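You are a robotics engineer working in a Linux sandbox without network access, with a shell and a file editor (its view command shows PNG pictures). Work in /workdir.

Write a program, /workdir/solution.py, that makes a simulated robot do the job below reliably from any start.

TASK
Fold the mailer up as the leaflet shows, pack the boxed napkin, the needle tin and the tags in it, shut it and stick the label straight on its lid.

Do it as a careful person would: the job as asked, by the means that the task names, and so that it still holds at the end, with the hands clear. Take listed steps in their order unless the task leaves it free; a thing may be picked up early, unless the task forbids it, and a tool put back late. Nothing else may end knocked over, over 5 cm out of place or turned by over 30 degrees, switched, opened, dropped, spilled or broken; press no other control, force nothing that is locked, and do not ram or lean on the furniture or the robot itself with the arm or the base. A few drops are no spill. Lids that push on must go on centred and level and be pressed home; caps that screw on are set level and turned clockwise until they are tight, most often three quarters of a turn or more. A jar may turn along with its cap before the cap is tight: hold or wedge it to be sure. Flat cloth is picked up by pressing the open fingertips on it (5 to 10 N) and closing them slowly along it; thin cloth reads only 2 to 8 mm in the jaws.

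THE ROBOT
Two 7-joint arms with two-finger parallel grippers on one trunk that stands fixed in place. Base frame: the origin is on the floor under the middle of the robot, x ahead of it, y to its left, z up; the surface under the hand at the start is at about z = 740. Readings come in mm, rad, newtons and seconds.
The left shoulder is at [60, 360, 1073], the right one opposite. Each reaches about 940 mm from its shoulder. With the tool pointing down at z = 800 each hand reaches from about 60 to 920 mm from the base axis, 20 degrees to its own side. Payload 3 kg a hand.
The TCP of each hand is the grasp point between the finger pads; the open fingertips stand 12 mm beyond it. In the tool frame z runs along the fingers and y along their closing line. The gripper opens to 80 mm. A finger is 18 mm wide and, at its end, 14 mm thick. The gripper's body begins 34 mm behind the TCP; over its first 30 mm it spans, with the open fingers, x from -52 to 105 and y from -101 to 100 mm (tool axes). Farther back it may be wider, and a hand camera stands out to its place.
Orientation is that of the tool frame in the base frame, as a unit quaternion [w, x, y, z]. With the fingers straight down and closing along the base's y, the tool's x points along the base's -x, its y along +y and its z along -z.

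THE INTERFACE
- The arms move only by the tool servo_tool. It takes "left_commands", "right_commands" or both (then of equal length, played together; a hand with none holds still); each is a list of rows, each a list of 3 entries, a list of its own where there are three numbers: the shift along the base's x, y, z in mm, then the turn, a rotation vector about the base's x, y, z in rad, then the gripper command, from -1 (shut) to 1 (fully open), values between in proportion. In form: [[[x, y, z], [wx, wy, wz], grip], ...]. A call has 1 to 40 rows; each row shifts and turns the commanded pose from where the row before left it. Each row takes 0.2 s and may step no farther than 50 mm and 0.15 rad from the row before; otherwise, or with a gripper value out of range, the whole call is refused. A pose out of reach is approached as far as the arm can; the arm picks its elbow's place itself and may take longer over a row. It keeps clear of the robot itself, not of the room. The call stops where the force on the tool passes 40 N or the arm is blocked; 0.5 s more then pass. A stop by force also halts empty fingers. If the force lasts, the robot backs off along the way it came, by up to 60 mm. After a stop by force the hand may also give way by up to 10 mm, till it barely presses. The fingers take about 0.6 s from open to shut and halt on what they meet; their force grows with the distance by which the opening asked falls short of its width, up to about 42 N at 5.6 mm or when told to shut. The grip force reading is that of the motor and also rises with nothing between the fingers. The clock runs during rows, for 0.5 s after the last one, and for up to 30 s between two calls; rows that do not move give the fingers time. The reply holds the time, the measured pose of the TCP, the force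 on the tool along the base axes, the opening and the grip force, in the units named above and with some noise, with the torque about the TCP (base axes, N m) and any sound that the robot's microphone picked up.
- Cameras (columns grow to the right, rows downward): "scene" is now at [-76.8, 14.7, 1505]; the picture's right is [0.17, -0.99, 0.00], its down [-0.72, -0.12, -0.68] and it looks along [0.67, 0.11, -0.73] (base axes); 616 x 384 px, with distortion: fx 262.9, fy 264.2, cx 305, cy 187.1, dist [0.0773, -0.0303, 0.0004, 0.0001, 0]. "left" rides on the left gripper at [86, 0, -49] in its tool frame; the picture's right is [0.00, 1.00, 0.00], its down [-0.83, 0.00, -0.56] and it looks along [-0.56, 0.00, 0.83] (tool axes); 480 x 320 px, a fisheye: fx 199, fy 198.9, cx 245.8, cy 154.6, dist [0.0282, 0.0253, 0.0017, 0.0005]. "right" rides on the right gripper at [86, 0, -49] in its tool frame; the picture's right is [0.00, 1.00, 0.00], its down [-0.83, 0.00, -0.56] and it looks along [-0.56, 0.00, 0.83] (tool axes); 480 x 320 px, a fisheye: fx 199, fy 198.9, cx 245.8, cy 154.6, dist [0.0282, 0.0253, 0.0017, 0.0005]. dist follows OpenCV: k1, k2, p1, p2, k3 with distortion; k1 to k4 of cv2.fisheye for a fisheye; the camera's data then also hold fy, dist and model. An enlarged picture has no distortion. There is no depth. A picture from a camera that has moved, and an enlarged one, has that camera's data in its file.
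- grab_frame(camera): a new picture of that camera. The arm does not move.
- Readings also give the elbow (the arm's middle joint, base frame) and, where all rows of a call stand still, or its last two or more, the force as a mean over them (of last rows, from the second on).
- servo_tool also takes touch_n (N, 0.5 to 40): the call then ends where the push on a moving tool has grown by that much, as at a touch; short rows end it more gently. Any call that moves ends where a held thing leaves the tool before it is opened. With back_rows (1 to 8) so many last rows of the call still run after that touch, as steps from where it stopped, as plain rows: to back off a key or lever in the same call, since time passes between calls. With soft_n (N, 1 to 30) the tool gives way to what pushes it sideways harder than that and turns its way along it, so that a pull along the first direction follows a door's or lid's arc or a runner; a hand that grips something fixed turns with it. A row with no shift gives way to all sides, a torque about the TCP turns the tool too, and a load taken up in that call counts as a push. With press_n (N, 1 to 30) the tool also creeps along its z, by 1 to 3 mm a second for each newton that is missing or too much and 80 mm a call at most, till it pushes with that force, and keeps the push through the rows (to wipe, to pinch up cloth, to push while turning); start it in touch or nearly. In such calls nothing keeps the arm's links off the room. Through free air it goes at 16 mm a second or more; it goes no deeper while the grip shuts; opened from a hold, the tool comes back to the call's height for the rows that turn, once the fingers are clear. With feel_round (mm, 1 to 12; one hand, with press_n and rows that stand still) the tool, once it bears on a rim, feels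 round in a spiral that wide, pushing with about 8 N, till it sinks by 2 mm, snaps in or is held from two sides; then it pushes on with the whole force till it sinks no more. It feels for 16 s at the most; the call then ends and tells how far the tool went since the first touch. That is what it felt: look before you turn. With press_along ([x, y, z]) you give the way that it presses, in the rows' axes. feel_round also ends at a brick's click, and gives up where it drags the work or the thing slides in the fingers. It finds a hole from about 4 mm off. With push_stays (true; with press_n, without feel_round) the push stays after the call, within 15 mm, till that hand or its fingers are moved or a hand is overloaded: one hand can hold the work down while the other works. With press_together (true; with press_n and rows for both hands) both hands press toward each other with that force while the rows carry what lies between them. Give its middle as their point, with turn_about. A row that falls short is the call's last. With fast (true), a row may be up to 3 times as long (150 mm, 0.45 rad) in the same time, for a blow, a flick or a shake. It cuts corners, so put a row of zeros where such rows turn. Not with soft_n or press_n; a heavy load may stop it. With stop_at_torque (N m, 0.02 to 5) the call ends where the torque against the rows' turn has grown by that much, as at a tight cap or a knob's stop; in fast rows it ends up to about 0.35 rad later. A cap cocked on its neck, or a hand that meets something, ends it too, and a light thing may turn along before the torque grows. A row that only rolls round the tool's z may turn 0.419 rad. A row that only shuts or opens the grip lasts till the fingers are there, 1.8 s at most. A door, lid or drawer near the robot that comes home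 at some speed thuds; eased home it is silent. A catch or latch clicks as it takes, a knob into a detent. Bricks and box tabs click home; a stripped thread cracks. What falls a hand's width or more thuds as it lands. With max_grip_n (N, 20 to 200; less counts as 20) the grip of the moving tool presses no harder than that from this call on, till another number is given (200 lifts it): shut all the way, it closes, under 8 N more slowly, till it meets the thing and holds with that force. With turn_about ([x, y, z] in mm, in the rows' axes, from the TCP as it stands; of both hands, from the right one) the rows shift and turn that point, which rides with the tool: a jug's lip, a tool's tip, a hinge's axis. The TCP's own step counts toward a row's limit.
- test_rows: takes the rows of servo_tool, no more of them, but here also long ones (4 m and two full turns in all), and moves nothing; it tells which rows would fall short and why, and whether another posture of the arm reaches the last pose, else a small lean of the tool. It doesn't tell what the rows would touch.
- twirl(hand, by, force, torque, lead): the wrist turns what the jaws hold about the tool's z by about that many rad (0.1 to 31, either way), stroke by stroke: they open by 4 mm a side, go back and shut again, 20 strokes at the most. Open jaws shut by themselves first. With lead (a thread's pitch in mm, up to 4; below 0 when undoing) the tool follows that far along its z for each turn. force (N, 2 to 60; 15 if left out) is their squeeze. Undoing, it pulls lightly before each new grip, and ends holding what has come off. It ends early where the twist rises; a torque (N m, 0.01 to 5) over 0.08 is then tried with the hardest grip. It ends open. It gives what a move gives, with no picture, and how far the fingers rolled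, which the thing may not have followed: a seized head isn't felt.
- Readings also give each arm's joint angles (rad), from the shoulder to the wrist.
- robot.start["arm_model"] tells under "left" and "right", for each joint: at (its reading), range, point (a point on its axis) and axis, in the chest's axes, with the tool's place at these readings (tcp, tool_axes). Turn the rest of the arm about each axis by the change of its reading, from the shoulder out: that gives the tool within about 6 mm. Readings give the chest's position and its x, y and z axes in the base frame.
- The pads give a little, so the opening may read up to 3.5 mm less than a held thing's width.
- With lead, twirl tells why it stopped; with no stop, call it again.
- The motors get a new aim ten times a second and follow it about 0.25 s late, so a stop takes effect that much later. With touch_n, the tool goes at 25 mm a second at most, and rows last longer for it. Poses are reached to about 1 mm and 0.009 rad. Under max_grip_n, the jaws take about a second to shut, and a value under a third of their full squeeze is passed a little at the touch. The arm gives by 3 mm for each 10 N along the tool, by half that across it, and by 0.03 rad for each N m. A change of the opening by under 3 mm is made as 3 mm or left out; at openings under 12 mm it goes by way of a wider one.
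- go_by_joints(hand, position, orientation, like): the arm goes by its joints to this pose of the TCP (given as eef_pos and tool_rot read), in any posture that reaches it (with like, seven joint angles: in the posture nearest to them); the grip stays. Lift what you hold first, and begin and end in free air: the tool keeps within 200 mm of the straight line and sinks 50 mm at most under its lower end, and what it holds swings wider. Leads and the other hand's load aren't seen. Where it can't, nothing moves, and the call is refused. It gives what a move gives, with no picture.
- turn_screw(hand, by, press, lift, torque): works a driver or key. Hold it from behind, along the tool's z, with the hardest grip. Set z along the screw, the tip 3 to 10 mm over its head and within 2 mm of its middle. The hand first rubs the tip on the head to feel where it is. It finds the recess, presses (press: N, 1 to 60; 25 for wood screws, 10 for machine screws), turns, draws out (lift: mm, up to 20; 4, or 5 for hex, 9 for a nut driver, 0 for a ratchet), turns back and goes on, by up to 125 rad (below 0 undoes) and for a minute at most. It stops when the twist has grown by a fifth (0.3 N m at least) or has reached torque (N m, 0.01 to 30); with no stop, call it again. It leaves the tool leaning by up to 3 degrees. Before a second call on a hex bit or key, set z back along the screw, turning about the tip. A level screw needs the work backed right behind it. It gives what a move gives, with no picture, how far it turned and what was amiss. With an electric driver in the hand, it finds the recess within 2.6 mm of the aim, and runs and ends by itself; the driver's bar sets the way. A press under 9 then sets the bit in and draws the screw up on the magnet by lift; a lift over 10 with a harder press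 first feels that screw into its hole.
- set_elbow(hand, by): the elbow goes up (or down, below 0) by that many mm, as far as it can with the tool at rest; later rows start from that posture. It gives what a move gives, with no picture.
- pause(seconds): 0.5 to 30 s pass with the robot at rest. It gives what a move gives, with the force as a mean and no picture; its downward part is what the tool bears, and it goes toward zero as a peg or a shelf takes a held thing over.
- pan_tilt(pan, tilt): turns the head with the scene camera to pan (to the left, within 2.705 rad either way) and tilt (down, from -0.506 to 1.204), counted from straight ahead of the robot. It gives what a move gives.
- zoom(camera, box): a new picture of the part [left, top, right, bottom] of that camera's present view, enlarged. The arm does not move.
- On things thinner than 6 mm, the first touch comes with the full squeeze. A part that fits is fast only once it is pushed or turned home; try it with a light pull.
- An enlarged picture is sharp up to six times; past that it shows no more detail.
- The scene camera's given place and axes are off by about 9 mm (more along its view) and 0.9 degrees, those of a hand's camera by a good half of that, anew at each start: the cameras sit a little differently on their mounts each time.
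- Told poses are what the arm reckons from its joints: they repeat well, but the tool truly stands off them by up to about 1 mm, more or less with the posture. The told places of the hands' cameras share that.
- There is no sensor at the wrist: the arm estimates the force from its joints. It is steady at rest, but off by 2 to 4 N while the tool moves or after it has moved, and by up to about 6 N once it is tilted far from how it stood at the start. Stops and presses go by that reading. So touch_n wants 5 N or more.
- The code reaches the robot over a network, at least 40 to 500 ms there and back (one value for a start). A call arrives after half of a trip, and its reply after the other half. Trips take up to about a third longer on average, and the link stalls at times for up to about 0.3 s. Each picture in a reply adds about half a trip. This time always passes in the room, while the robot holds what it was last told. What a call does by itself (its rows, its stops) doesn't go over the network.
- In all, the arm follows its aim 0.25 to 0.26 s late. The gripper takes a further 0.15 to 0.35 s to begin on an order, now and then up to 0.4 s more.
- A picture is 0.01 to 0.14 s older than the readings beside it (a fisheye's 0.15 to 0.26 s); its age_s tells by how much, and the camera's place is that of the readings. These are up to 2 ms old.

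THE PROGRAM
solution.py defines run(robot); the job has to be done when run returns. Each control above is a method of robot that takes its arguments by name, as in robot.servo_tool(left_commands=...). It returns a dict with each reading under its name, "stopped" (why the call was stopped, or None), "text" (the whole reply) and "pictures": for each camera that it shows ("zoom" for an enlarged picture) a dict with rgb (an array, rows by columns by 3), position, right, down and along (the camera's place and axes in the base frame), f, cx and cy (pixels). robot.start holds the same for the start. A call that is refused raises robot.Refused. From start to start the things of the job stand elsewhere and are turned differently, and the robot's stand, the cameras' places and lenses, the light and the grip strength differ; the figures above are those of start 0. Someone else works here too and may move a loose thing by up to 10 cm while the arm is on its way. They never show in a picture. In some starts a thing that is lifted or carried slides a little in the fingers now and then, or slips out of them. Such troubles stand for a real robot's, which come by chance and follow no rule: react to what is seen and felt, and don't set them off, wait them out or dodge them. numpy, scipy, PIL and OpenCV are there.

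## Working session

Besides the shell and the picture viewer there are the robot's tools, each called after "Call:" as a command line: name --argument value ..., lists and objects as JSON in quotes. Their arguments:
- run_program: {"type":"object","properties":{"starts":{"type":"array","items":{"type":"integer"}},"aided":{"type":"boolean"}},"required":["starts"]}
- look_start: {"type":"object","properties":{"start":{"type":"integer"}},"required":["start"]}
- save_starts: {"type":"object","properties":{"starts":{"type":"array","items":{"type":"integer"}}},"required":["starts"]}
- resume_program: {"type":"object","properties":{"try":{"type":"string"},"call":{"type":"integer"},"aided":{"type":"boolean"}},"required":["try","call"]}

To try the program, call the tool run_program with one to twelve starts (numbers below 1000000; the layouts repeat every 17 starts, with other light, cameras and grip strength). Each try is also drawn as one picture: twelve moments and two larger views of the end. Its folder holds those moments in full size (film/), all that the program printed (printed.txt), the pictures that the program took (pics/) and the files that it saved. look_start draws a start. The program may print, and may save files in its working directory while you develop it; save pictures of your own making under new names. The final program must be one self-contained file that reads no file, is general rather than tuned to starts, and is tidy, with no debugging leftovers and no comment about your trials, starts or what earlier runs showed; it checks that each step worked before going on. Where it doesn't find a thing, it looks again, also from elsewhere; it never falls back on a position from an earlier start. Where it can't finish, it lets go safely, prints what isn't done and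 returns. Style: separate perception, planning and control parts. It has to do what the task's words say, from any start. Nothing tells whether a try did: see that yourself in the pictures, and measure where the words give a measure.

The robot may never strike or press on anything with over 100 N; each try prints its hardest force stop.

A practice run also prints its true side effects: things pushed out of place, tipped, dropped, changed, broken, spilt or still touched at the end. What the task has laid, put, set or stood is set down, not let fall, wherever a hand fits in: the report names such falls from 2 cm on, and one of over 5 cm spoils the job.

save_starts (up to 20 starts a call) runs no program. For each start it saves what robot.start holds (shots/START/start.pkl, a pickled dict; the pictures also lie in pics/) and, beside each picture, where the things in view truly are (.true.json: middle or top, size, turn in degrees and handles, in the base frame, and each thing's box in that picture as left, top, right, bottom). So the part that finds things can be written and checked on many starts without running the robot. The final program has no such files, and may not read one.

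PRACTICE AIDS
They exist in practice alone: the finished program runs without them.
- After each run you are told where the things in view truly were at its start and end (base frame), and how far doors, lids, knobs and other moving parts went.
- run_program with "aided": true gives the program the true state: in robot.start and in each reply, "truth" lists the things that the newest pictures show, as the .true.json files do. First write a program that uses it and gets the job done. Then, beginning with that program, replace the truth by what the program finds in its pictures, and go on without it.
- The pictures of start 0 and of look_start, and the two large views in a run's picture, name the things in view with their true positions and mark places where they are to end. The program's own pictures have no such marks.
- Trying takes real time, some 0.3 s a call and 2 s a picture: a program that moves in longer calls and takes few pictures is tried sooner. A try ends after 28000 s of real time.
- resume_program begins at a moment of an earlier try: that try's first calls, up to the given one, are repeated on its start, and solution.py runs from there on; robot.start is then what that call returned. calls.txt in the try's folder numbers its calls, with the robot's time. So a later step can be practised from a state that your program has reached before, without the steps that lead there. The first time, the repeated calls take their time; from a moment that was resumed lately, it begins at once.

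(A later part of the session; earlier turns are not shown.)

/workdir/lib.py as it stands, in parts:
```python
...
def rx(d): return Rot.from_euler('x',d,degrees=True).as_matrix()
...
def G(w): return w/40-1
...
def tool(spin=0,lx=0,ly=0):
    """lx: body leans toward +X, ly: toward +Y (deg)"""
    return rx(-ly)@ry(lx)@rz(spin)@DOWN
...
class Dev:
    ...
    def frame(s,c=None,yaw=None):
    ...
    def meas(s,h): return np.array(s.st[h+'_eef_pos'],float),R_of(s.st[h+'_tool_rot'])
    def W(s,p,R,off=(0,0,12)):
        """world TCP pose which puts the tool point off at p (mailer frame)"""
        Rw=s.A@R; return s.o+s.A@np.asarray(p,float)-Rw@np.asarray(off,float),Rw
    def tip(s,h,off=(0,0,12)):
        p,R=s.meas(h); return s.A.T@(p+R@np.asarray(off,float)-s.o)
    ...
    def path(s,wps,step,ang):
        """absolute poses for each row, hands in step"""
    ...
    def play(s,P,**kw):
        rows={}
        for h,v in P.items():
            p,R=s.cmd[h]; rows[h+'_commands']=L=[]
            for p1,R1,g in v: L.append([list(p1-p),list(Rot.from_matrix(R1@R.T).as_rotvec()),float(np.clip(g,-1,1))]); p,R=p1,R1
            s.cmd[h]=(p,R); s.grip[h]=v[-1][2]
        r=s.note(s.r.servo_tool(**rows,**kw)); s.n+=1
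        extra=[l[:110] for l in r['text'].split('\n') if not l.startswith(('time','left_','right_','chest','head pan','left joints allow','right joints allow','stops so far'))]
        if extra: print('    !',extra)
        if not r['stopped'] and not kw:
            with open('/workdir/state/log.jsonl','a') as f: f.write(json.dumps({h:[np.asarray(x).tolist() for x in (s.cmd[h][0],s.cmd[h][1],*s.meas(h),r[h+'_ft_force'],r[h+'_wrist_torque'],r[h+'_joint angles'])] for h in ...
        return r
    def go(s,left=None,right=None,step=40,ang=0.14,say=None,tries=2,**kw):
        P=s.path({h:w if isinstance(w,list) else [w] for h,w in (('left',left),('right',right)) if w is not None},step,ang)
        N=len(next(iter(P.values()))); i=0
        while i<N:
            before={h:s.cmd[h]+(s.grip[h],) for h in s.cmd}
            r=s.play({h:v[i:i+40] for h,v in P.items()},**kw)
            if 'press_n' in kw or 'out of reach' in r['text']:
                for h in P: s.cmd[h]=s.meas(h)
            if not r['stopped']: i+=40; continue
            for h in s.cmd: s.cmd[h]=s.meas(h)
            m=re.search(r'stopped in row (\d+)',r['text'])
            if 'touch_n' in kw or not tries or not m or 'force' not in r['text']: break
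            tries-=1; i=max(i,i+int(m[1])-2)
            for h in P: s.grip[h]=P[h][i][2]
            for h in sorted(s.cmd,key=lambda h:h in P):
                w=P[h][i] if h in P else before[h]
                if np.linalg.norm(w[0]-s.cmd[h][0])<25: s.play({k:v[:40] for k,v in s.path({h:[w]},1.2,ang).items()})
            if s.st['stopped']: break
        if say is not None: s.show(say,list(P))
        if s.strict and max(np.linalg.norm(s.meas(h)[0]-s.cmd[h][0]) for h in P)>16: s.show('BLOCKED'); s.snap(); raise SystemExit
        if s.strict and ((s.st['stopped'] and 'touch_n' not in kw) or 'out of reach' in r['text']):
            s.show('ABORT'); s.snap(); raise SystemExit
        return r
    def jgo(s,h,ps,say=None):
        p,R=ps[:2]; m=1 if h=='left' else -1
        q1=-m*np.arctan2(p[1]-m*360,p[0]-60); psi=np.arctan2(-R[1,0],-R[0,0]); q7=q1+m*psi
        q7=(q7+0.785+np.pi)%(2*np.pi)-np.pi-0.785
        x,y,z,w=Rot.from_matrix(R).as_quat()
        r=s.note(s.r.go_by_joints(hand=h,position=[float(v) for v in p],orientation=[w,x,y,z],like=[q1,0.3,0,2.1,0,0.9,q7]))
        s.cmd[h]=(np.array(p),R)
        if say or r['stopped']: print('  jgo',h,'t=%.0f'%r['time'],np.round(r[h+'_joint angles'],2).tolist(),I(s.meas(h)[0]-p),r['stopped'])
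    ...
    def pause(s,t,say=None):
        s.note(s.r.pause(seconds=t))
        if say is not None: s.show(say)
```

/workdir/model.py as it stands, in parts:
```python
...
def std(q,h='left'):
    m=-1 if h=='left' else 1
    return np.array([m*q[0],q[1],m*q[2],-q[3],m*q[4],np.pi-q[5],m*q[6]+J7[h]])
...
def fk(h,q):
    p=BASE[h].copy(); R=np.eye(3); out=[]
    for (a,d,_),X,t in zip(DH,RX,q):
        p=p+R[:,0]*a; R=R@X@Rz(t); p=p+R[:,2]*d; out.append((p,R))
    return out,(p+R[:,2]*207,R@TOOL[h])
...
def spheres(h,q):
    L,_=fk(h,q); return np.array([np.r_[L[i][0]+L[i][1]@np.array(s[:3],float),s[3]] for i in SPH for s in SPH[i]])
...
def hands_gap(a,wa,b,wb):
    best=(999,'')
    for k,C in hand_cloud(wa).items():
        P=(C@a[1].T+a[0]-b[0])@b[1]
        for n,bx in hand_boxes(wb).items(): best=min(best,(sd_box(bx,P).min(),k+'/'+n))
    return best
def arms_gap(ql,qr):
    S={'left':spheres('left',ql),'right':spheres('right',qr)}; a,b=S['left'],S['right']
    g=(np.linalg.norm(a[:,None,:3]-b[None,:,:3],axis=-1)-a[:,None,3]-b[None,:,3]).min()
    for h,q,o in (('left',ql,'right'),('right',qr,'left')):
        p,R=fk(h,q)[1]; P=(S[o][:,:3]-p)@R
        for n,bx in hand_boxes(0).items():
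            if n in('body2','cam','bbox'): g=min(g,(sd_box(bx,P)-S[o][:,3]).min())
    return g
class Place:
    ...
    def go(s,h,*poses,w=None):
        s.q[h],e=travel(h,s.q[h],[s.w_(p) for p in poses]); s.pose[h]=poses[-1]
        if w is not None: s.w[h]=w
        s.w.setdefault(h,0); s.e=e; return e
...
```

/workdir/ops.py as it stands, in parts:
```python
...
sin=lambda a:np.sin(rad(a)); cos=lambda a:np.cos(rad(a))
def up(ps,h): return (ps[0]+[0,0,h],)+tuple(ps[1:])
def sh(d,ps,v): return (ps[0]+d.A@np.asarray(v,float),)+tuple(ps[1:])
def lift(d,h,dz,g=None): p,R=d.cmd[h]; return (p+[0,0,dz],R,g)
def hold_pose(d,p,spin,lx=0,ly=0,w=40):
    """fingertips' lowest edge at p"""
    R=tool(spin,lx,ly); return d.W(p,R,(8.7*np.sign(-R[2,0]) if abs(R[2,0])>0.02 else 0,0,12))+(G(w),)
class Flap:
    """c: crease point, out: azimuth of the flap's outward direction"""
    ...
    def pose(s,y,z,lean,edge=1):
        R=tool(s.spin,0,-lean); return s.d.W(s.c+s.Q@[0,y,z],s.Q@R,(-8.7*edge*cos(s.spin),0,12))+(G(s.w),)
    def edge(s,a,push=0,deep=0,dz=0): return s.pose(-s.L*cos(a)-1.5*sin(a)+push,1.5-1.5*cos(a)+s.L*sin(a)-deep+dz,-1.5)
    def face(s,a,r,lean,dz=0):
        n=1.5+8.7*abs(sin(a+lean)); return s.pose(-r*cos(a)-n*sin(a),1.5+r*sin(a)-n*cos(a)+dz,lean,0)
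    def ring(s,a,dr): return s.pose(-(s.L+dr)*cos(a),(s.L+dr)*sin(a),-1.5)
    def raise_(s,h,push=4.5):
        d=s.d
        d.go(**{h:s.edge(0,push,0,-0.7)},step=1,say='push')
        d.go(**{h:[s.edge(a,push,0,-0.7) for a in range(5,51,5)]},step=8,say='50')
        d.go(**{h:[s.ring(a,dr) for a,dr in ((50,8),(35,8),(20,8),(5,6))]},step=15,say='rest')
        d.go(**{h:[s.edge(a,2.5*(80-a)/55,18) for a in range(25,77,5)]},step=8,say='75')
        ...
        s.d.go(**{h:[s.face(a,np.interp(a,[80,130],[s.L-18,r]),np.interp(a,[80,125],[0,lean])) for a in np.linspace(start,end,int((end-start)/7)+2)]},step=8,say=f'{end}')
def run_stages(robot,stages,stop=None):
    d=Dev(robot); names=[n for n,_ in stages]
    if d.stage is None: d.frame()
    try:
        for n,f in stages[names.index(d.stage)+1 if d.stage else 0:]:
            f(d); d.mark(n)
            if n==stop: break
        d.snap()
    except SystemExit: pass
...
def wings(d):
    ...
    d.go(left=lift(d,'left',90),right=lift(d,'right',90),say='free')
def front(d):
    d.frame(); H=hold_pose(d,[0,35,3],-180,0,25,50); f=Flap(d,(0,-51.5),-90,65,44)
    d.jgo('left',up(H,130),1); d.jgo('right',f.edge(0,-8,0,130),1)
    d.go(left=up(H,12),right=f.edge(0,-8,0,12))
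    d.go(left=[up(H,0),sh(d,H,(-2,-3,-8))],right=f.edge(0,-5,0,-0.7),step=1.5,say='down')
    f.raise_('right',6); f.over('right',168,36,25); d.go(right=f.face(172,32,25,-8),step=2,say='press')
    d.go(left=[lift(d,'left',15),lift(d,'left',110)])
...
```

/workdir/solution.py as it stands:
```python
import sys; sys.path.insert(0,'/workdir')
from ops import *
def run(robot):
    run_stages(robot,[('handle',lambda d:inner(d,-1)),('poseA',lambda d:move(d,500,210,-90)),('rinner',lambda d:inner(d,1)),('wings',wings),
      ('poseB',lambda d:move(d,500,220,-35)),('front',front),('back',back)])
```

```bash
cd /workdir && python3 - <<'E'
s=open('ops.py').read()
a=s.index("    def raise_("); b=s.index("def run_stages")
s=s[:a]+'''    def shank(s,a,deep,lean,push):
        y=-s.L*cos(a)-1.5*sin(a)+push; z=1.5-1.5*cos(a)+s.L*sin(a)
        return s.pose(y+deep*sin(lean),max(z-deep*cos(lean),1+17.4*sin(lean)),lean)
    def raise_(s,h,push=6,lean=0):
        d=s.d
        for top in (28,50):
            d.go(**{h:s.edge(0,push,0,-0.7)},step=1,say='push')
            d.go(**{h:[s.edge(a,push*min(1,1.3-a/60),0,-0.7) for a in np.linspace(0,top,top//4)[1:]]},step=8,say=str(top))
            d.go(**{h:[s.ring(a,8) for a in np.linspace(top,6,4)]},step=15,say='rest')
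            if top<50: d.go(**{h:s.edge(0,-4,0,-0.7)},step=1.5)
        d.go(**{h:[s.shank(a,18,lean*min(1,(a-25)/25),2.5*(80-a)/55) for a in range(25,77,5)]},step=8,say='75')
    def over(s,h,end,r,lean,start=80,lean0=0):
        s.d.go(**{h:[s.face(a,np.interp(a,[80,130],[s.L-18,r]),np.interp(a,[80,125],[lean0,lean])) for a in np.linspace(start,end,int((end-start)/7)+2)]},step=8,say=f'{end}')
'''+s[b:]
s=s.replace("f.raise_('right',6); f.over('right',168,36,25)","f.raise_('right',6,20); f.over('right',168,36,28,80,20)").replace("f.face(172,32,25,-8)","f.face(172,32,28,-8)")
open('ops.py','w').write(s)
E
grep pause runs/048_start13/calls.txt; python3 - <<'E'
import sys; sys.path.insert(0,'/workdir')
from model import *
r=[json.loads(l) for l in open('/workdir/state/log.jsonl').readlines()[-1:]]
for x in r:
    ql=std(np.array(x['left'][6])); qr=std(np.array(x['right'][6]),'right')
    print(x['left'][2],x['right'][2],x['left'][6],x['right'][6],arms_gap(ql,qr))
    a,b=spheres('left',ql),spheres('right',qr); g=np.linalg.norm(a[:,None,:3]-b[None,:,:3],axis=-1)-a[:,None,3]-b[None,:,3]
    i,j=np.unravel_index(g.argmin(),g.shape); print(i,j,a[i],b[j],g.min())
    print(hands_gap((np.array(x['left'][2]),np.array(x['left'][3])),50,(np.array(x['right'][2]),np.array(x['right'][3])),44))
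E
```

```text
10 31.4 s pause
13 39.8 s pause
20 55.8 s pause
30 88.2 s pause
33 96.8 s pause
49 153.7 s pause
52 159.7 s pause
59 179.6 s pause
[518.7, 247.4, 757.5] [442.6, 137.3, 788.5] [-0.141, 0.529, 0.288, 2.297, 0.431, 0.581, -2.447] [0.796, 0.677, 0.12, 1.869, -0.129, 0.63, 0.037] 47.408706708479954
31 27 [522.2 227.2 897.5  20. ] [446.2 140.3 925.8  45. ] 53.84948833891029
(np.float64(50.01845377991563), 'bbox/bbox')
```

```bash
cd /workdir && sed -i "s/extra=\[l\[:110\] for l/extra=[l.replace('out of reach, approached as far as the arm can','OOR').replace('(the readings are from after the stop); the commanded pose is now the measured one','')[:200] for l/" lib.py
```

```text
(no output)
```

Call:
resume_program --try "048_start13" --call 33 --aided true

```text
start 13: the program ran to its end; ended at 274 s after 64 calls; force stops 0; side effects: mailer front is still touched; picture: runs/049_start13/film.png
truly, at the start (base frame, mm): mailer middle [556.0, 215.0, 741.0], turned -70.0 degrees; boxed napkin middle [547.0, -271.0, 754.0], turned -108.0 degrees; mailer inside top [559.0, 216.0, 743.0], turned -70.0 degrees; needle tin middle [488.0, -198.0, 754.0], turned -115.0 degrees; tags middle [455.0, -288.0, 754.0], turned -106.0 degrees; label middle [636.0, -304.0, 821.0], turned -110.0 degrees; label feeder middle [679.0, -319.0, 783.0], turned -110.0 degrees; mailer back wall middle [635.0, 243.0, 741.0], turned to -0.0 degrees (shut 90.0, open 0.0); order board middle [589.0, -286.0, 743.0], turned -110.0 degrees; mailer right outer wall middle [596.0, 101.0, 741.0], turned to -0.0 degrees (shut 90.0, open 0.0); mailer front wall middle [477.0, 186.0, 741.0], turned to 0.0 degrees (shut 90.0, open 0.0); mailer right back ear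 middle [669.0, 141.0, 741.0], turned to 0.0 degrees (shut 90.0, open 0.0); mailer right front ear middle [514.0, 86.0, 741.0], turned to -0.0 degrees (shut 90.0, open 0.0); mailer right wall top middle [608.0, 67.0, 741.0], turned to -0.0 degrees (shut 90.0, open 0.0); mailer right inner wall middle [620.0, 34.0, 741.0], turned to -0.0 degrees (shut 90.0, open 0.0); mailer left outer wall middle [515.0, 329.0, 741.0], turned to -0.0 degrees (shut 90.0, open 0.0)
truly, at the end (base frame, mm): mailer middle [502.0, 222.0, 741.0], turned -35.0 degrees; mailer inside top [505.0, 225.0, 743.0], turned -35.0 degrees; needle tin middle [488.0, -198.0, 754.0], turned -115.0 degrees; tags middle [455.0, -288.0, 754.0], turned -106.0 degrees; mailer front wall middle [490.0, 205.0, 752.0], turned to 161.0 degrees (shut 90.0, open 0.0); mailer right front ear middle [561.0, 146.0, 772.0], turned to -72.8 degrees (shut 90.0, open 0.0); mailer left front ear middle [410.0, 250.0, 772.0], turned to -72.8 degrees (shut 90.0, open 0.0); mailer back wall middle [550.0, 291.0, 741.0], turned to -0.0 degrees (shut 90.0, open 0.0); mailer right outer wall middle [602.0, 153.0, 742.0], turned to 0.1 degrees (shut 90.0, open 0.0); mailer left outer wall middle [403.0, 291.0, 742.0], turned to 0.1 degrees (shut 90.0, open 0.0); mailer lid middle [597.0, 359.0, 741.0], turned to -0.0 degrees (shut 90.0, open 0.0); mailer right lid wing middle [656.0, 317.0, 765.0], turned to 103.4 degrees (shut 90.0, open 0.0); mailer left lid wing middle [538.0, 400.0, 765.0], turned to 100.3 degrees (shut 90.0, open 0.0); mailer right back ear middle [638.0, 228.0, 742.0], turned to 0.2 degrees (shut 90.0, open 0.0); mailer left back ear middle [461.0, 351.0, 742.0], turned to 0.2 degrees (shut 90.0, open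 0.0); mailer right wall top middle [631.0, 132.0, 742.0], turned to 1.2 degrees (shut 90.0, open 0.0)
truly, parts that move: mailer back wall turns from 90 (shut) to 0 (open) degrees: -0 at the start, -0.1 to 2.6 on the way, -0 at the end; mailer right outer wall turns from 90 (shut) to 0 (open) degrees: -0 at the start, -0 to 0.3 on the way, 0.1 at the end; mailer front wall turns from 90 (shut) to 0 (open) degrees: 0 at the start, 0 to 161 on the way, 161 at the end; mailer right back ear turns from 90 (shut) to 0 (open) degrees: 0 at the start, 0 to 0.2 on the way, 0.2 at the end; mailer right front ear turns from 90 (shut) to 0 (open) degrees: -0 at the start, -72.8 to 0.1 on the way, -72.8 at the end; mailer right wall top turns from 90 (shut) to 0 (open) degrees: -0 at the start, -0.4 to 14.6 on the way, 1.2 at the end; mailer right inner wall turns from 90 (shut) to 0 (open) degrees: -0 at the start, -0 to 154.6 on the way, 90.7 at the end; mailer left outer wall turns from 90 (shut) to 0 (open) degrees: -0 at the start, -0 to 0.5 on the way, 0.1 at the end
.2 lI=89 lW=101 rI=91 rW=104 M(-1,1,2) y-89 t0
pinch    t=189 | l lag(0,0,0) F(0,1,0) w3 | lI=89 lW=101 rI=91 M(1,0,2) y-89 t0
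carried  t=194 | l lag(0,1,0) F(0,0,0) w3 | lI=89 lW=100 M(1,1,2) y-35 t0
let go   t=197 | l lag(0,1,0) F(3,1,-1) w50 | lI=89 lW=100 M(1,1,2) y-35 t0
== mark poseB t=198.5 lI=89 lW=100 M(1,1,2) y-35 t0
  jgo left t=204 [-0.16, 0.2, 0.3, 2.33, 0.43, 0.88, -2.38] (0,0,0) None
  jgo right t=208 [0.79, 0.41, 0.13, 2.03, -0.09, 0.73, 0.02] (-1,0,0) None
down     t=214 | l lag(2,3,8) F(0,-1,18) w50 | r lag(0,0,1) F(-1,1,3) w44 | rW=104 M(0,0,1) y-35 t0
push     t=217 | r lag(0,-5,1) F(-1,-16,10) w44 | rW=104 M(0,1,1) y-35 t0
28       t=219 | r lag(0,-4,-2) F(0,-11,2) w44 | F=25 rW=104 M(0,2,1) y-35 t0
rest     t=220 | r lag(1,0,1) F(-1,1,2) w44 | F=6 rW=104 M(0,2,1) y-35 t0
push     t=226 | r lag(0,-4,1) F(0,-13,9) w44 | F=6 rW=104 M(0,2,1) y-35 t0
50       t=229 | r lag(0,-2,-2) F(0,-4,-1) w44 | B=3 F=46 rW=104 M(0,2,4) y-35 t3
rest     t=231 | r lag(1,0,0) F(-1,1,1) w44 | F=19 rW=104 M(0,2,1) y-35 t0
75       t=234 | r lag(0,-2,-1) F(-1,-2,1) w44 | F=72 rW=104 M(0,3,1) y-35 t0
168      t=238 | r lag(1,-2,9) F(0,-12,17) w44 | F=148 lfe=-28 rW=104 rfe=-28 M(0,3,1) y-35 t0
press    t=240 | r lag(0,4,15) F(0,4,23) w44 | F=158 lfe=-64 rW=104 rfe=-64 M(0,3,1) y-35 t0
== mark front t=243.3 F=160 lfe=-70 rI=91 rfe=-70 M(0,3,1) y-35 t0
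down     t=249 | l lag(0,0,1) F(-1,0,2) w44 | F=161 lW=100 lfe=-72 rW=104 rfe=-72 M(1,0,1) y-35 t0
push     t=252 | l lag(-1,3,1) F(-2,6,0) w44 | F=161 lW=100 lfe=-72 rW=104 rfe=-72 M(1,0,1) y-35 t0
36       t=255 | l lag(0,-1,1) F(0,1,0) w44 | F=161 lfe=-72 rW=103 rfe=-72 M(0,-1,1) y-35 t0
0        t=258 | l lag(0,0,3) F(1,0,6) w44 | F=161 lW=100 lfe=-73 rW=103 rfe=-73 M(0,-1,1) y-35 t0
R212     t=260 | l lag(1,0,3) F(-1,2,2) w44 | F=161 lW=100 lfe=-73 rW=103 rfe=-73 M(0,-1,1) y-35 t0
R150     t=264 | l lag(0,0,0) F(1,0,0) w44 | F=161 lW=100 lfe=-73 rW=103 rfe=-73 M(0,-1,1) y-35 t0
e20      t=266 | l lag(-1,0,1) F(0,1,-1) w44 | F=161 lW=100 lfe=-73 rW=103 rfe=-73 M(0,-1,1) y-35 t0
e35      t=268 | l lag(0,0,1) F(0,-1,1) w44 | F=161 lW=100 lfe=-73 rW=103 rfe=-73 M(0,-1,1) y-35 t0
e50      t=270 | l lag(-1,0,0) F(0,1,0) w44 | F=161 lW=100 lfe=-73 rW=103 rfe=-73 M(0,-1,1) y-35 t0
e60      t=271 | l lag(-1,0,0) F(-2,0,0) w44 | F=161 lW=100 lfe=-73 rW=103 rfe=-73 M(0,-1,1) y-35 t0
== mark back t=272.4 F=161 lW=100 lfe=-73 rW=103 rfe=-73 M(0,-1,1) y-35 t0
  snap : F=161 lW=100 lfe=-73 rW=103 rfe=-73 M(0,-1,1) y-35 t0
```

```bash
cd /workdir
python3 - <<'E'
s=open('/workdir/ops.py').read()
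s=s.replace("s.edge(0,push,0,-0.7)","s.edge(0,push,0,-1.2)").replace("s.edge(0,-4,0,-0.7)","s.edge(0,-4,0,-1.2)")
a=s.index("def front(d):")
s=s[:a]+'''def tuck(d):
    d.frame(); H=hold_pose(d,[0,128,3],0,0,-25,50); f=Flap(d,(0,216.4),90,59.6,44)
    d.jgo('left',f.edge(0,-8,0,130),1); d.jgo('right',up(H,130),1)
    d.go(right=up(H,12),left=f.edge(0,-8,0,12))
    d.go(right=[up(H,0),sh(d,H,(0,-2,-8))],left=f.edge(0,-5,0,-1.2),step=1.5,say='down')
    f.raise_('left',6,20); f.over('left',120,36,32,80,20)
    for a in (135,150,170): d.go(left=[f.face(a-7,36,35),f.face(a,36,35)],step=4,say=str(a))
    d.pause(10)
    d.go(left=[f.face(a,38,32) for a in (150,130,110,90,75)]+[up(f.face(70,40,30),80)],step=10,say='back')
    d.go(right=[lift(d,'right',15),lift(d,'right',140)],step=15,say='free')
def front(d):
    d.frame(); H=hold_pose(d,[0,35,3],-180,0,25,50); f=Flap(d,(0,-51.5),-90,65,44)
    d.jgo('right',f.edge(0,-8,0,130),1); d.jgo('left',up(H,130),1)
    d.go(left=up(H,12),right=f.edge(0,-8,0,12))
    d.go(left=[up(H,0),sh(d,H,(-2,-3,-8))],right=f.edge(0,-5,0,-1.2),step=1.5,say='down')
    f.raise_('right',6,20); f.over('right',150,40,28,80,20)
    d.go(left=[lift(d,'left',15),lift(d,'left',110)])
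'''
open('/workdir/ops.py','w').write(s)
s=open('/workdir/solution.py').read().replace("('front',front),('back',back)","('tuck',tuck),('front',front)")
open('/workdir/solution.py','w').write(s)
E
grep pause runs/049_start13/calls.txt
```

```text
10 31.4 s pause
13 39.8 s pause
20 55.8 s pause
30 88.2 s pause
33 96.8 s pause
57 172.1 s pause
60 178.2 s pause
67 198.5 s pause
83 243.3 s pause
95 272.4 s pause
```

Call:
resume_program --try "049_start13" --call 67 --aided true

```text
start 13: the program ran to its end; ended at 242 s after 17 calls; force stops 0; side effects: mailer lid is still touched; mailer flap is still touched; picture: runs/050_start13/film.png
truly, at the start (base frame, mm): mailer middle [556.0, 215.0, 741.0], turned -70.0 degrees; boxed napkin middle [547.0, -271.0, 754.0], turned -108.0 degrees; mailer inside top [559.0, 216.0, 743.0], turned -70.0 degrees; needle tin middle [488.0, -198.0, 754.0], turned -115.0 degrees; tags middle [455.0, -288.0, 754.0], turned -106.0 degrees; label middle [636.0, -304.0, 821.0], turned -110.0 degrees; label feeder middle [679.0, -319.0, 783.0], turned -110.0 degrees; mailer back wall middle [635.0, 243.0, 741.0], turned to -0.0 degrees (shut 90.0, open 0.0); order board middle [589.0, -286.0, 743.0], turned -110.0 degrees; mailer right outer wall middle [596.0, 101.0, 741.0], turned to -0.0 degrees (shut 90.0, open 0.0); mailer front wall middle [477.0, 186.0, 741.0], turned to 0.0 degrees (shut 90.0, open 0.0); mailer right back ear middle [669.0, 141.0, 741.0], turned to 0.0 degrees (shut 90.0, open 0.0); mailer right front ear middle [514.0, 86.0, 741.0], turned to -0.0 degrees (shut 90.0, open 0.0); mailer right wall top middle [608.0, 67.0, 741.0], turned to -0.0 degrees (shut 90.0, open 0.0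); mailer right inner wall middle [620.0, 34.0, 741.0], turned to -0.0 degrees (shut 90.0, open 0.0); mailer left outer wall middle [515.0, 329.0, 741.0], turned to -0.0 degrees (shut 90.0, open 0.0)
truly, at the end (base frame, mm): mailer middle [500.0, 217.0, 742.0], turned -35.0 degrees; boxed napkin middle [547.0, -271.0, 754.0], turned -108.0 degrees; mailer inside top [502.0, 221.0, 743.0], turned -35.0 degrees; needle tin middle [488.0, -198.0, 754.0], turned -115.0 degrees; tags middle [455.0, -288.0, 754.0], turned -106.0 degrees; label middle [636.0, -304.0, 821.0], turned -110.0 degrees; mailer tuck flap middle [617.0, 384.0, 768.0], turned to 115.0 degrees (shut 90.0, open 0.0); mailer lid middle [595.0, 354.0, 741.0], turned to 0.1 degrees (shut 90.0, open 0.0); mailer back wall middle [548.0, 286.0, 741.0], turned to -0.1 degrees (shut 90.0, open 0.0); mailer right lid wing middle [654.0, 313.0, 765.0], turned to 103.5 degrees (shut 90.0, open 0.0); mailer left lid wing middle [535.0, 395.0, 765.0], turned to 100.4 degrees (shut 90.0, open 0.0); mailer right back ear middle [635.0, 223.0, 742.0], turned to 0.2 degrees (shut 90.0, open 0.0); mailer left back ear middle [459.0, 347.0, 742.0], turned to 0.2 degrees (shut 90.0, open 0.0); mailer right outer wall middle [599.0, 148.0, 742.0], turned to 0.0 degrees (shut 90.0, open 0.0); mailer left outer wall middle [401.0, 287.0, 742.0], turned to 0.3 degrees (shut 90.0, open 0.0); mailer right wall top middle [628.0, 127.0, 742.0], turned to 1.3 degrees (shut 90.0, open 0.0)
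truly, parts that move: mailer back wall turns from 90 (shut) to 0 (open) degrees: -0 at the start, -0.1 to -0 on the way, -0.1 at the end; mailer right outer wall turns from 90 (shut) to 0 (open) degrees: -0 at the start, -0 to 0.1 on the way, 0 at the end; mailer front wall turns from 90 (shut) to 0 (open) degrees: 0 at the start, 0 to 0.3 on the way, 0.3 at the end; mailer right back ear turns from 90 (shut) to 0 (open) degrees: 0 at the start, 0 to 0.2 on the way, 0.2 at the end; mailer right front ear turns from 90 (shut) to 0 (open) degrees: -0 at the start, -0 to 0.1 on the way, 0.1 at the end; mailer right wall top turns from 90 (shut) to 0 (open) degrees: -0 at the start, -0 to 1.4 on the way, 1.3 at the end; mailer right inner wall turns from 90 (shut) to 0 (open) degrees: -0 at the start, -0 to 91 on the way, 90.8 at the end; mailer left outer wall turns from 90 (shut) to 0 (open) degrees: -0 at the start, -0 to 0.4 on the way, 0.3 at the end
  jgo left t=204 [-0.29, 0.45, 0.14, 1.97, -0.13, 0.7, -2.26] (0,0,0) None
  jgo right t=208 [0.9, 1.07, 0.04, 1.01, -0.04, 0.62, -0.01] (0,0,0) None
down     t=214 | l lag(0,1,1) F(2,1,3) w44 | r lag(0,2,8) F(-2,4,9) w50 | lW=100 rW=104 M(0,0,2) y-35 t0
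push     t=217 | l lag(-1,4,2) F(2,9,2) w44 | lW=100 rW=104 M(1,-1,2) y-35 t0
28       t=219 | l lag(-2,5,2) F(0,14,1) w44 | Lid=5 Tuck=16 lW=100 rW=104 M(1,-2,2) y-35 t0
rest     t=221 | l lag(-2,0,1) F(1,0,-1) w44 | lW=100 rW=104 M(1,-1,2) y-35 t0
push     t=226 | l lag(-1,4,2) F(1,11,1) w44 | lW=100 rW=104 M(1,-1,2) y-35 t0
50       t=229 | l lag(-2,2,1) F(0,4,0) w44 | Tuck=47 lW=100 rW=104 M(1,-2,2) y-35 t0
rest     t=231 | l lag(-1,0,0) F(1,-1,0) w44 | Tuck=20 lW=100 rW=104 M(1,-1,2) y-35 t0
75       t=234 | l lag(-1,2,1) F(1,2,0) w44 | Tuck=74 lW=100 rW=104 M(1,-2,2) y-35 t0
120      t=237 | l lag(-1,2,1) F(0,3,2) w44 | Tuck=115 lW=100 rW=104 M(1,-1,2) y-35 t0
135      t=239 | l lag(-1,11,8) F(0,15,13) w44 | Tuck=115 lW=100 rW=104 M(0,-2,2) y-35 t0
150      t=240 | l lag(-1,17,15) F(-2,23,29) w44 | Tuck=115 lW=100 rW=104 M(1,-3,2) y-35 t0
BLOCKED  t=240 | l lag(-1,17,15) F(-2,23,29) w44 | r lag(0,0,7) F(-1,-7,12) w50 | Tuck=115 lW=100 rW=104 M(1,-3,2) y-35 t0
  snap : Tuck=115 lW=100 rW=104 M(1,-3,2) y-35 t0
```

```bash
cd /workdir
python3 - <<'E'
s=open('/workdir/ops.py').read()
a=s.index("def tuck(d):")
s=s[:a]+'''def tuck(d):
    d.frame(); H=hold_pose(d,[0,138,3],0,0,-25,50); f=Flap(d,(0,216.4),90,59.6,44)
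    d.jgo('left',f.edge(0,-8,0,130)); d.jgo('right',up(H,130))
    d.go(right=up(H,12),left=f.edge(0,-8,0,12))
    d.go(right=[up(H,0),sh(d,H,(0,-3,-11))],left=f.edge(0,-5,0,-1.2),step=1.5,say='down')
    f.raise_('left',6,20); f.over('left',122,40,25,80,20); d.pause(8)
    d.go(left=[f.face(a,42,25) for a in (100,80,60)]+[up(f.face(50,45,25),80)],step=10,say='back')
    d.go(right=[lift(d,'right',15),lift(d,'right',140)],step=15,say='free')
def front(d):
    d.frame(); H=hold_pose(d,[0,38,3],-180,0,25,50); f=Flap(d,(0,-51.5),-90,65,44)
    d.jgo('right',f.edge(0,-8,0,130)); d.jgo('left',up(H,130))
    d.go(left=up(H,12),right=f.edge(0,-8,0,12))
    d.go(left=[up(H,0),sh(d,H,(-2,-3,-8))],right=f.edge(0,-5,0,-1.2),step=1.5,say='down')
    f.raise_('right',6,20); f.over('right',150,40,28,80,20)
    d.go(left=[lift(d,'left',15),lift(d,'left',110)],say='alone')
    d.go(right=[f.face(157,42,28),f.face(157,62,28)],step=2,say='slide')
    H=hold_pose(d,[0,17,3],0,0,-28,44)
    d.go(right=[up(H,18),up(H,0),sh(d,H,(0,-2,-10))],step=2,say='hook')
def zpose(d,B,L,s=50,h=25,X=-77,w=0):
    c=np.array([X,51.5+65*cos(B),1.5+65*sin(B)]); Q=rx(B+L)
    return d.W(c+Q@[0,s,h],Q@tool(-180),(0,0,0))+(G(w),)
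def back(d):
    d.frame(); Z=lambda B,L,**k:zpose(d,B,L,**k)
    d.jgo('left',Z(0,0,h=110,X=-72,w=50)); d.go(left=[Z(0,0,h=110,X=-72,w=50),Z(0,0,h=32,X=-72,w=50)],step=20)
    d.go(left=Z(0,0,h=22,X=-74,w=50),step=1,say='seat')
    d.go(left=[Z(0,0,h=22,X=-74)]*4,say='pinch')
    Z=lambda B,L:zpose(d,B,L,h=22)
    for a,b in (((0,0),(22,0)),((22,0),(35,-45)),((35,-45),(60,-65)),((60,-65),(95,-95))):
        d.go(left=[Z(*(np.array(a)+(np.array(b)-a)*t)) for t in np.linspace(0,1,7)[1:]],step=4,ang=0.05,say=str(b))
'''
open('/workdir/ops.py','w').write(s)
s=open('/workdir/solution.py').read().replace("('front',front)","('front',front),('back',back)")
open('/workdir/solution.py','w').write(s)
E
```

```text
(no output)
```

Call:
resume_program --try "049_start13" --call 67 --aided true

```text
start 13: the program ran to its end; ended at 344 s after 54 calls; force stops 3, the hardest at 40 N; side effects: mailer is still touched; mailer left dust is still touched; picture: runs/051_start13/film.png
truly, at the start (base frame, mm): mailer middle [556.0, 215.0, 741.0], turned -70.0 degrees; boxed napkin middle [547.0, -271.0, 754.0], turned -108.0 degrees; mailer inside top [559.0, 216.0, 743.0], turned -70.0 degrees; needle tin middle [488.0, -198.0, 754.0], turned -115.0 degrees; tags middle [455.0, -288.0, 754.0], turned -106.0 degrees; label middle [636.0, -304.0, 821.0], turned -110.0 degrees; label feeder middle [679.0, -319.0, 783.0], turned -110.0 degrees; mailer back wall middle [635.0, 243.0, 741.0], turned to -0.0 degrees (shut 90.0, open 0.0); order board middle [589.0, -286.0, 743.0], turned -110.0 degrees; mailer right outer wall middle [596.0, 101.0, 741.0], turned to -0.0 degrees (shut 90.0, open 0.0); mailer front wall middle [477.0, 186.0, 741.0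], turned to 0.0 degrees (shut 90.0, open 0.0); mailer right back ear middle [669.0, 141.0, 741.0], turned to 0.0 degrees (shut 90.0, open 0.0); mailer right front ear middle [514.0, 86.0, 741.0], turned to -0.0 degrees (shut 90.0, open 0.0); mailer right wall top middle [608.0, 67.0, 741.0], turned to -0.0 degrees (shut 90.0, open 0.0); mailer right inner wall middle [620.0, 34.0, 741.0], turned to -0.0 degrees (shut 90.0, open 0.0); mailer left outer wall middle [515.0, 329.0, 741.0], turned to -0.0 degrees (shut 90.0, open 0.0)
truly, at the end (base frame, mm): mailer middle [504.0, 224.0, 741.0], turned -35.0 degrees; mailer inside top [506.0, 227.0, 743.0], turned -35.0 degrees; tags middle [455.0, -288.0, 754.0], turned -106.0 degrees; mailer left lid wing middle [497.0, 348.0, 834.0], turned to 90.5 degrees (shut 90.0, open 0.0); mailer back wall middle [533.0, 265.0, 774.0], turned to 91.2 degrees (shut 90.0, open 0.0); mailer lid middle [561.0, 306.0, 810.0], turned to -87.1 degrees (shut 90.0, open 0.0); mailer left back ear middle [445.0, 327.0, 773.0], turned to 0.4 degrees (shut 90.0, open 0.0); mailer tuck flap middle [595.0, 354.0, 841.0], turned to 67.1 degrees (shut 90.0, open 0.0); mailer front wall middle [456.0, 155.0, 742.0], turned to 0.1 degrees (shut 90.0, open 0.0); mailer right back ear middle [621.0, 204.0, 773.0], turned to 0.2 degrees (shut 90.0, open 0.0); mailer right outer wall middle [603.0, 154.0, 742.0], turned to 0.1 degrees (shut 90.0, open 0.0); mailer left outer wall middle [405.0, 293.0, 742.0], turned to 0.3 degrees (shut 90.0, open 0.0); mailer right lid wing middle [619.0, 263.0, 833.0], turned to 103.3 degrees (shut 90.0, open 0.0); mailer left inner wall middle [373.0, 316.0, 774.0], turned to 88.7 degrees (shut 90.0, open 0.0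); mailer right front ear middle [545.0, 94.0, 742.0], turned to 0.1 degrees (shut 90.0, open 0.0); mailer left front ear middle [368.0, 218.0, 742.0], turned to 0.0 degrees (shut 90.0, open 0.0)
truly, parts that move: mailer back wall turns from 90 (shut) to 0 (open) degrees: -0 at the start, -0.1 to 91.2 on the way, 91.2 at the end; mailer right outer wall turns from 90 (shut) to 0 (open) degrees: -0 at the start, -0 to 0.1 on the way, 0.1 at the end; mailer front wall turns from 90 (shut) to 0 (open) degrees: 0 at the start, 0 to 0.3 on the way, 0.1 at the end; mailer right back ear turns from 90 (shut) to 0 (open) degrees: 0 at the start, 0 to 0.2 on the way, 0.2 at the end; mailer right front ear turns from 90 (shut) to 0 (open) degrees: -0 at the start, -0 to 0.1 on the way, 0.1 at the end; mailer right wall top turns from 90 (shut) to 0 (open) degrees: -0 at the start, -0 to 1.3 on the way, 1.2 at the end; mailer right inner wall turns from 90 (shut) to 0 (open) degrees: -0 at the start, -0 to 90.8 on the way, 90.7 at the end; mailer left outer wall turns from 90 (shut) to 0 (open) degrees: -0 at the start, -0 to 0.4 on the way, 0.3 at the end
ag(-1,5,2) F(0,13,2) w44 | Tuck=10 lW=100 rW=104 M(0,0,2) y-35 t0
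50       t=230 | l lag(-1,0,0) F(2,4,-1) w44 | Lid=3 Tuck=50 lW=100 rW=104 M(0,0,2) y-35 t0
rest     t=232 | l lag(-1,0,1) F(1,0,-1) w44 | Tuck=21 lW=100 rW=104 M(0,0,2) y-35 t0
75       t=235 | l lag(-2,2,0) F(1,3,-1) w44 | Tuck=75 lW=100 rW=104 M(0,0,2) y-35 t0
122      t=238 | l lag(-1,5,3) F(2,9,2) w44 | Tuck=115 lW=100 rW=104 M(0,0,2) y-35 t0
back     t=250 | l lag(-1,0,1) F(1,-4,-1) w44 | Tuck=67 lW=100 rW=104 M(0,0,2) y-35 t0
free     t=253 | r lag(0,0,-1) F(0,2,1) w50 | Tuck=67 lW=100 rI=91 rW=104 M(0,0,2) y-35 t0
== mark tuck t=254.5 Tuck=67 lW=100 rI=91 rW=104 M(0,0,2) y-35 t0
down     t=266 | l lag(2,2,8) F(-2,-1,22) w50 | r lag(0,0,1) F(-2,3,2) w43 | rW=104 M(0,0,1) y-35 t0
    ! ['stopped in row 5 (right hand): the force on the tool passed its limit at 40 N ']
    ! ['stopped in row 8 (left hand): the force on the tool passed its limit at 40 N ']
push     t=279 | r lag(0,-5,1) F(0,1,5) w43 | rW=103 M(0,6,1) y-35 t0
28       t=281 | r lag(0,-4,0) F(-1,1,1) w43 | rW=103 M(0,6,1) y-35 t0
rest     t=283 | r lag(0,-5,-1) F(-1,1,1) w43 | rW=103 M(0,6,1) y-35 t0
    ! ['stopped in row 10 (right hand): the force on the tool passed its limit at 40 N ']
push     t=294 | r lag(0,0,1) F(-1,-3,4) w43 | rW=103 M(0,6,1) y-35 t0
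50       t=297 | r lag(-1,0,0) F(0,1,1) w43 | rW=103 M(0,6,1) y-35 t0
rest     t=299 | r lag(0,0,0) F(0,2,1) w43 | rW=103 M(0,6,1) y-35 t0
75       t=302 | r lag(0,0,0) F(-1,2,1) w43 | rW=103 M(0,6,1) y-35 t0
150      t=306 | r lag(1,-1,0) F(-3,1,2) w43 | rW=103 M(0,6,1) y-35 t0
alone    t=307 | l lag(-1,0,-1) F(-1,-3,0) w50 | rI=91 M(0,6,2) y-35 t0
slide    t=311 | r lag(0,0,1) F(-2,2,0) w43 | rI=91 M(0,6,2) y-35 t0
hook     t=317 | r lag(0,2,10) F(0,-1,15) w43 |  M(0,6,1) y-35 t0
== mark front t=318.3  M(0,6,1) y-35 t0
seat     t=325 | l lag(0,0,1) F(0,-2,1) w50 | Tuck=67 lW=100 M(0,0,1) y-35 t0
pinch    t=328 | l lag(-1,0,0) F(-4,1,1) w3 | Tuck=67 lW=90 M(1,-1,1) y-36 t0
(22, 0)  t=331 | l lag(0,1,-1) F(0,5,-2) w3 | B=21 Tuck=67 lW=90 M(0,0,1) y-35 t0
(35, -45) t=334 | l lag(0,2,-1) F(-2,4,-3) w3 | B=28 Lid=-33 Tuck=67 lW=90 M(1,-1,1) y-35 t0
(60, -65) t=338 | l lag(0,3,1) F(-2,7,0) w3 | B=54 Lid=-54 Tuck=67 lW=90 M(1,-1,1) y-35 t0
(95, -95) t=341 | l lag(0,2,4) F(-5,7,10) w3 | B=90 Lid=-86 Tuck=67 lW=90 rW=103 M(1,-1,1) y-35 t0
== mark back t=342.4 B=91 Lid=-87 Tuck=67 lW=90 rW=103 M(1,-1,1) y-35 t0
  snap : B=91 Lid=-87 Tuck=67 lI=89 lW=90 rW=103 M(1,-1,1) y-35 t0
```

```bash
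cd /workdir
cat > fitk.py <<'E'
from model import *
np.set_printoptions(precision=2,suppress=True,linewidth=200)
rows=[]
for l in open('/workdir/state/log.jsonl'):
    r=json.loads(l)
    for h in r:
        pc,Rc,pm,Rm,F,T,q=[np.array(x) for x in r[h]]
        L,(tp,tR)=fk(h,std(q,h)); J=np.array([np.r_[np.cross(Rj[:,2],tp-pj)/1000,Rj[:,2]] for pj,Rj in L]).T
        e=np.r_[(pm-pc)/1000,Rot.from_matrix(Rm@Rc.T).as_rotvec()]
        rows.append((J,e,np.r_[F,T],h,pm))
rows=[r for r in rows if np.linalg.norm(r[2][:3])>6]
A=np.concatenate([r[0]*(r[0].T@r[2]) for r in rows]); b=np.concatenate([r[1] for r in rows]); w=np.tile([1,1,1,.15,.15,.15],len(rows))
from scipy.optimize import nnls
c,_=nnls(A*w[:,None],b*w); print(len(rows),'K',1/np.maximum(c,1e-6)); res=(A@c-b).reshape(-1,6)
print('res mm',res[:,:3].std(0)*1000,'rad',res[:,3:].std(0),'raw',b.reshape(-1,6).std(0)*1000)
for r in rows[::14]:
    J=r[0]; C=(J*c)@J.T; print(r[3],r[4],'F',r[2][:3],'lag',r[1][:3]*1000,'pred',(C@r[2])[:3]*1000,'rot',np.degrees(r[1][3:]))
J=rows[-1][0]; print((J*c)@J.T*1000)
E
python3 fitk.py
```

```text
172 K [    746.77     870.59 1000000.   1000000.       227.68 1000000.   1000000.  ]
res mm [1.65 2.47 2.11] rad [0. 0. 0.] raw [2.44 2.94 3.52 4.98 3.98 2.56]
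left [537.4 207.4 757.5] F [ 0.9 -2.3 14.3] lag [ 3.59 -1.12  6.95] pred [ 2.53 -1.21  4.39] rot [-0.11 -0.29  0.09]
right [574.1 163.7 757.2] F [ 1.2 -3.1 15.3] lag [ 2.95 -1.09  7.65] pred [ 4.75 -0.1   7.55] rot [-0.04 -0.1   0.  ]
left [500.8 214.1 755.9] F [ 0.3  1.4 15.5] lag [2.21 0.36 7.81] pred [ 2.53 -0.24  3.62] rot [ 0.22 -0.14 -0.13]
right [678.5 162.4 757.6] F [-0.3  0.2  8.5] lag [ 2.55 -1.8   5.45] pred [1.91 1.03 5.48] rot [ 0.07 -0.01 -0.05]
left [518.7 247.4 757.5] F [ 2.7  3.7 17.3] lag [4.02 3.28 7.95] pred [3.42 1.64 4.39] rot [ 0.49 -0.4   0.14]
right [677.2 162.2 760.9] F [-6.4 -1.2 17.1] lag [ 1.25 -2.    8.75] pred [1.64 3.6  9.3 ] rot [0.16 0.02 0.21]
right [680.2 161.  760.7] F [-2.  -2.4 16.6] lag [ 4.25 -3.2   8.55] pred [ 4.08  1.16 10.07] rot [ 0.16 -0.26 -0.02]
right [486.9 199.1 772.5] F [-6.7 -9.7 17.3] lag [-0.94 -2.35  9.11] pred [2.12 2.04 6.83] rot [ 0.58 -0.27  0.29]
right [488.  200.8 766.1] F [ 1.3  2.4 21.3] lag [ 2.09  2.07 13.12] pred [ 3.39  4.27 12.49] rot [ 0.87 -0.53  0.23]
right [576.  325.6 757. ] F [-3.3 -1.2 11.5] lag [0.52 0.51 7.45] pred [0.37 3.64 8.51] rot [ 0.11 -0.04 -0.01]
right [581.4 333.2 757.8] F [-3.4 -2.5 16.3] lag [ 0.71  0.77 11.25] pred [ 1.7   4.39 12.45] rot [ 0.47 -0.26  0.05]
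left [521.9 249.2 757.5] F [ 1.  -0.1 21.8] lag [3.88 1.78 7.95] pred [3.56 0.55 5.02] rot [ 0.31 -0.27 -0.1 ]
left [520.9 382.2 816.8] F [2.7 6.6 0.5] lag [1.72 1.91 1.45] pred [0.39 1.95 0.86] rot [ 0.16 -0.27  0.15]
[[ 0.54 -0.32  0.18  0.27 -0.03 -1.06]
 [-0.32  0.35  0.2   0.15 -0.26  0.76]
 [ 0.18  0.2   0.64  0.65 -0.56 -0.01]
 [ 0.27  0.15  0.65  1.02 -0.04 -1.1 ]
 [-0.03 -0.26 -0.56 -0.04  1.26 -1.58]
 [-1.06  0.76 -0.01 -1.1  -1.58  4.6 ]]
```

```bash
cd /workdir && cat > fitk.py <<'E'
from model import *
np.set_printoptions(precision=2,suppress=True,linewidth=200)
rows=[]
for l in open('/workdir/state/log.jsonl'):
    r=json.loads(l)
    for h in r:
        pc,Rc,pm,Rm,F,T,q=[np.array(x) for x in r[h]]
        L,(tp,tR)=fk(h,std(q,h)); J=np.array([np.r_[np.cross(Rj[:,2],tp-pj)/1000,Rj[:,2]] for pj,Rj in L]).T
        e=np.r_[(pm-pc)/1000,Rot.from_matrix(Rm@Rc.T).as_rotvec()]
        t=Rm[:,2]; X=np.c_[J*(J.T@np.r_[F,T]),np.r_[F,0,0,0],np.r_[t*(t@F),0,0,0],np.r_[0,0,0,T]]
        rows.append((X,e,F,h,pm))
free=np.array([r[1] for r in rows if np.linalg.norm(r[2])<4]); print('free lag',np.median(free,0)*1000,np.percentile(np.abs(free),90,axis=0)*1000)
ff=np.array([r[2] for r in rows if np.linalg.norm(r[1][:3])<0.0012]); print('free F',ff.mean(0),ff.std(0))
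rows=[r for r in rows if np.linalg.norm(r[2])>6]
A=np.concatenate([r[0] for r in rows]); b=np.concatenate([r[1] for r in rows]); w=np.tile([1,1,1,.15,.15,.15],len(rows))
from scipy.optimize import nnls
for cols in (range(10),[7,8,9]):
    cols=list(cols); c,_=nnls(A[:,cols]*w[:,None],b*w); print(len(rows),'c',c*1000); res=(A[:,cols]@c-b).reshape(-1,6)
    print('res mm',res.std(0)*1000)
E
python3 fitk.py
```

```text
free lag [ 0.01 -0.14  0.34 -0.56  0.06 -0.02] [1.42 1.79 1.52 4.04 3.44 4.43]
free F [0.02 0.38 0.55] [1.16 1.64 1.09]
172 c [0.81 0.24 0.03 0.55 4.24 2.68 0.   0.13 0.24 6.23]
res mm [1.59 1.49 1.15 2.28 2.07 2.47]
172 c [0.43 0.11 0.  ]
res mm [2.04 1.8  2.05 4.98 3.98 2.56]
```

```bash
cd /workdir && python3 - <<'E'
s=open('/workdir/ops.py').read()
a=s.index("    def raise_("); b=s.index("    def over(")
s=s[:a]+'''    def raise_(s,h,N=12,lean=0):
        d=s.d; low=lambda:d.tip(h,(-8.7,0,12))[2]; out=s.Q@[0,-1,0]
        d.go(**{h:s.edge(0,-9,0,-2)},step=1.5); z0=low()
        d.go(**{h:[s.edge(0,-9,0,z0+1.5),s.edge(0,-3.5,0,z0+1)]},step=1.5); z1=low(); z=z0+1+(z0+0.7-z1); f0=d.F(h)@out
        d.go(**{h:s.edge(0,4,0,z)},step=1); f1=d.F(h)@out; push=4+np.clip((N-f1)/2.4,-1,5)
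        print(f'  z0 {z0:.1f} z1 {z1:.1f} z2 {low():.1f} f0 {f0:.0f} f1 {f1:.0f} push {push:.1f}')
        for top in (28,50):
            d.go(**{h:s.edge(0,push,0,z)},step=1,say='push' if top<50 else None)
            d.go(**{h:[s.edge(a,push*min(1,1.3-a/60),0,z) for a in np.linspace(0,top,top//4)[1:]]},step=8,say=str(top))
            d.go(**{h:[s.ring(a,8) for a in np.linspace(top,6,4)]},step=15)
            if top<50: d.go(**{h:[s.edge(0,-8,0,z),s.edge(0,-3.5,0,z)]},step=2)
        d.go(**{h:[s.shank(a,18,lean*min(1,(a-25)/25),2.5*(80-a)/55) for a in range(25,77,5)]},step=8,say='75')
'''+s[b:]
import re
s=re.sub(r"f\.edge\(0,-5,0,-(0\.7|1\.2)\)","f.edge(0,-9,0,3)",s).replace("f.edge(0,-8,0,12)","f.edge(0,-9,0,12)").replace("f.edge(0,-8,0,130)","f.edge(0,-9,0,130)")
s=s.replace("raise_('left',6,20)","raise_('left',12,20)").replace("raise_('right',6,20)","raise_('right',13,20)")
s=s.replace("""    for a,b in (((0,0),(22,0)),((22,0),(35,-45)),((35,-45),(60,-65)),((60,-65),(95,-95))):
        d.go(left=[Z(*(np.array(a)+(np.array(b)-a)*t)) for t in np.linspace(0,1,7)[1:]],step=4,ang=0.05,say=str(b))
""","""    path=lambda *P:[Z(*(np.array(a)+(np.array(b)-a)*t)) for a,b in zip(P,P[1:]) for t in np.linspace(0,1,7)[1:]]
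    d.go(left=path((0,0),(22,0),(35,-45),(60,-65),(95,-90)),step=4,ang=0.05,say='95')
    d.go(right=[up(H,10) for H in [hold_pose(d,[0,17,3],0,0,-28,44)]]+[f.face(a,55,28) for f in [Flap(d,(0,-51.5),-90,65,44)] for a in (150,130,110,90,75)],step=6,say='F free')
    d.go(right=lift(d,'right',100))
    d.go(left=path((95,-90),(130,-112),(158,-136)),step=4,ang=0.05,say='158'); d.pause(12,'held')
    d.go(left=path((158,-136),(130,-112),(92,-84)),step=6,ang=0.05,say='back'); p,R=d.cmd['left']
    d.go(left=[(p,R,G(40))]*2+[(p-R[:,2]*70,R)],step=15,say='free')
""")
open('/workdir/ops.py','w').write(s)
s=open('/workdir/lib.py').read()
s=s.replace("            if s.st['stopped']: break\n","            if s.st['stopped']:\n                for h in s.cmd: s.cmd[h]=s.meas(h)\n                break\n")
open('/workdir/lib.py','w').write(s)
E
grep pause runs/051_start13/calls.txt | tail -4
```

```text
81 246.5 s pause
84 254.5 s pause
110 318.3 s pause
119 342.4 s pause
```

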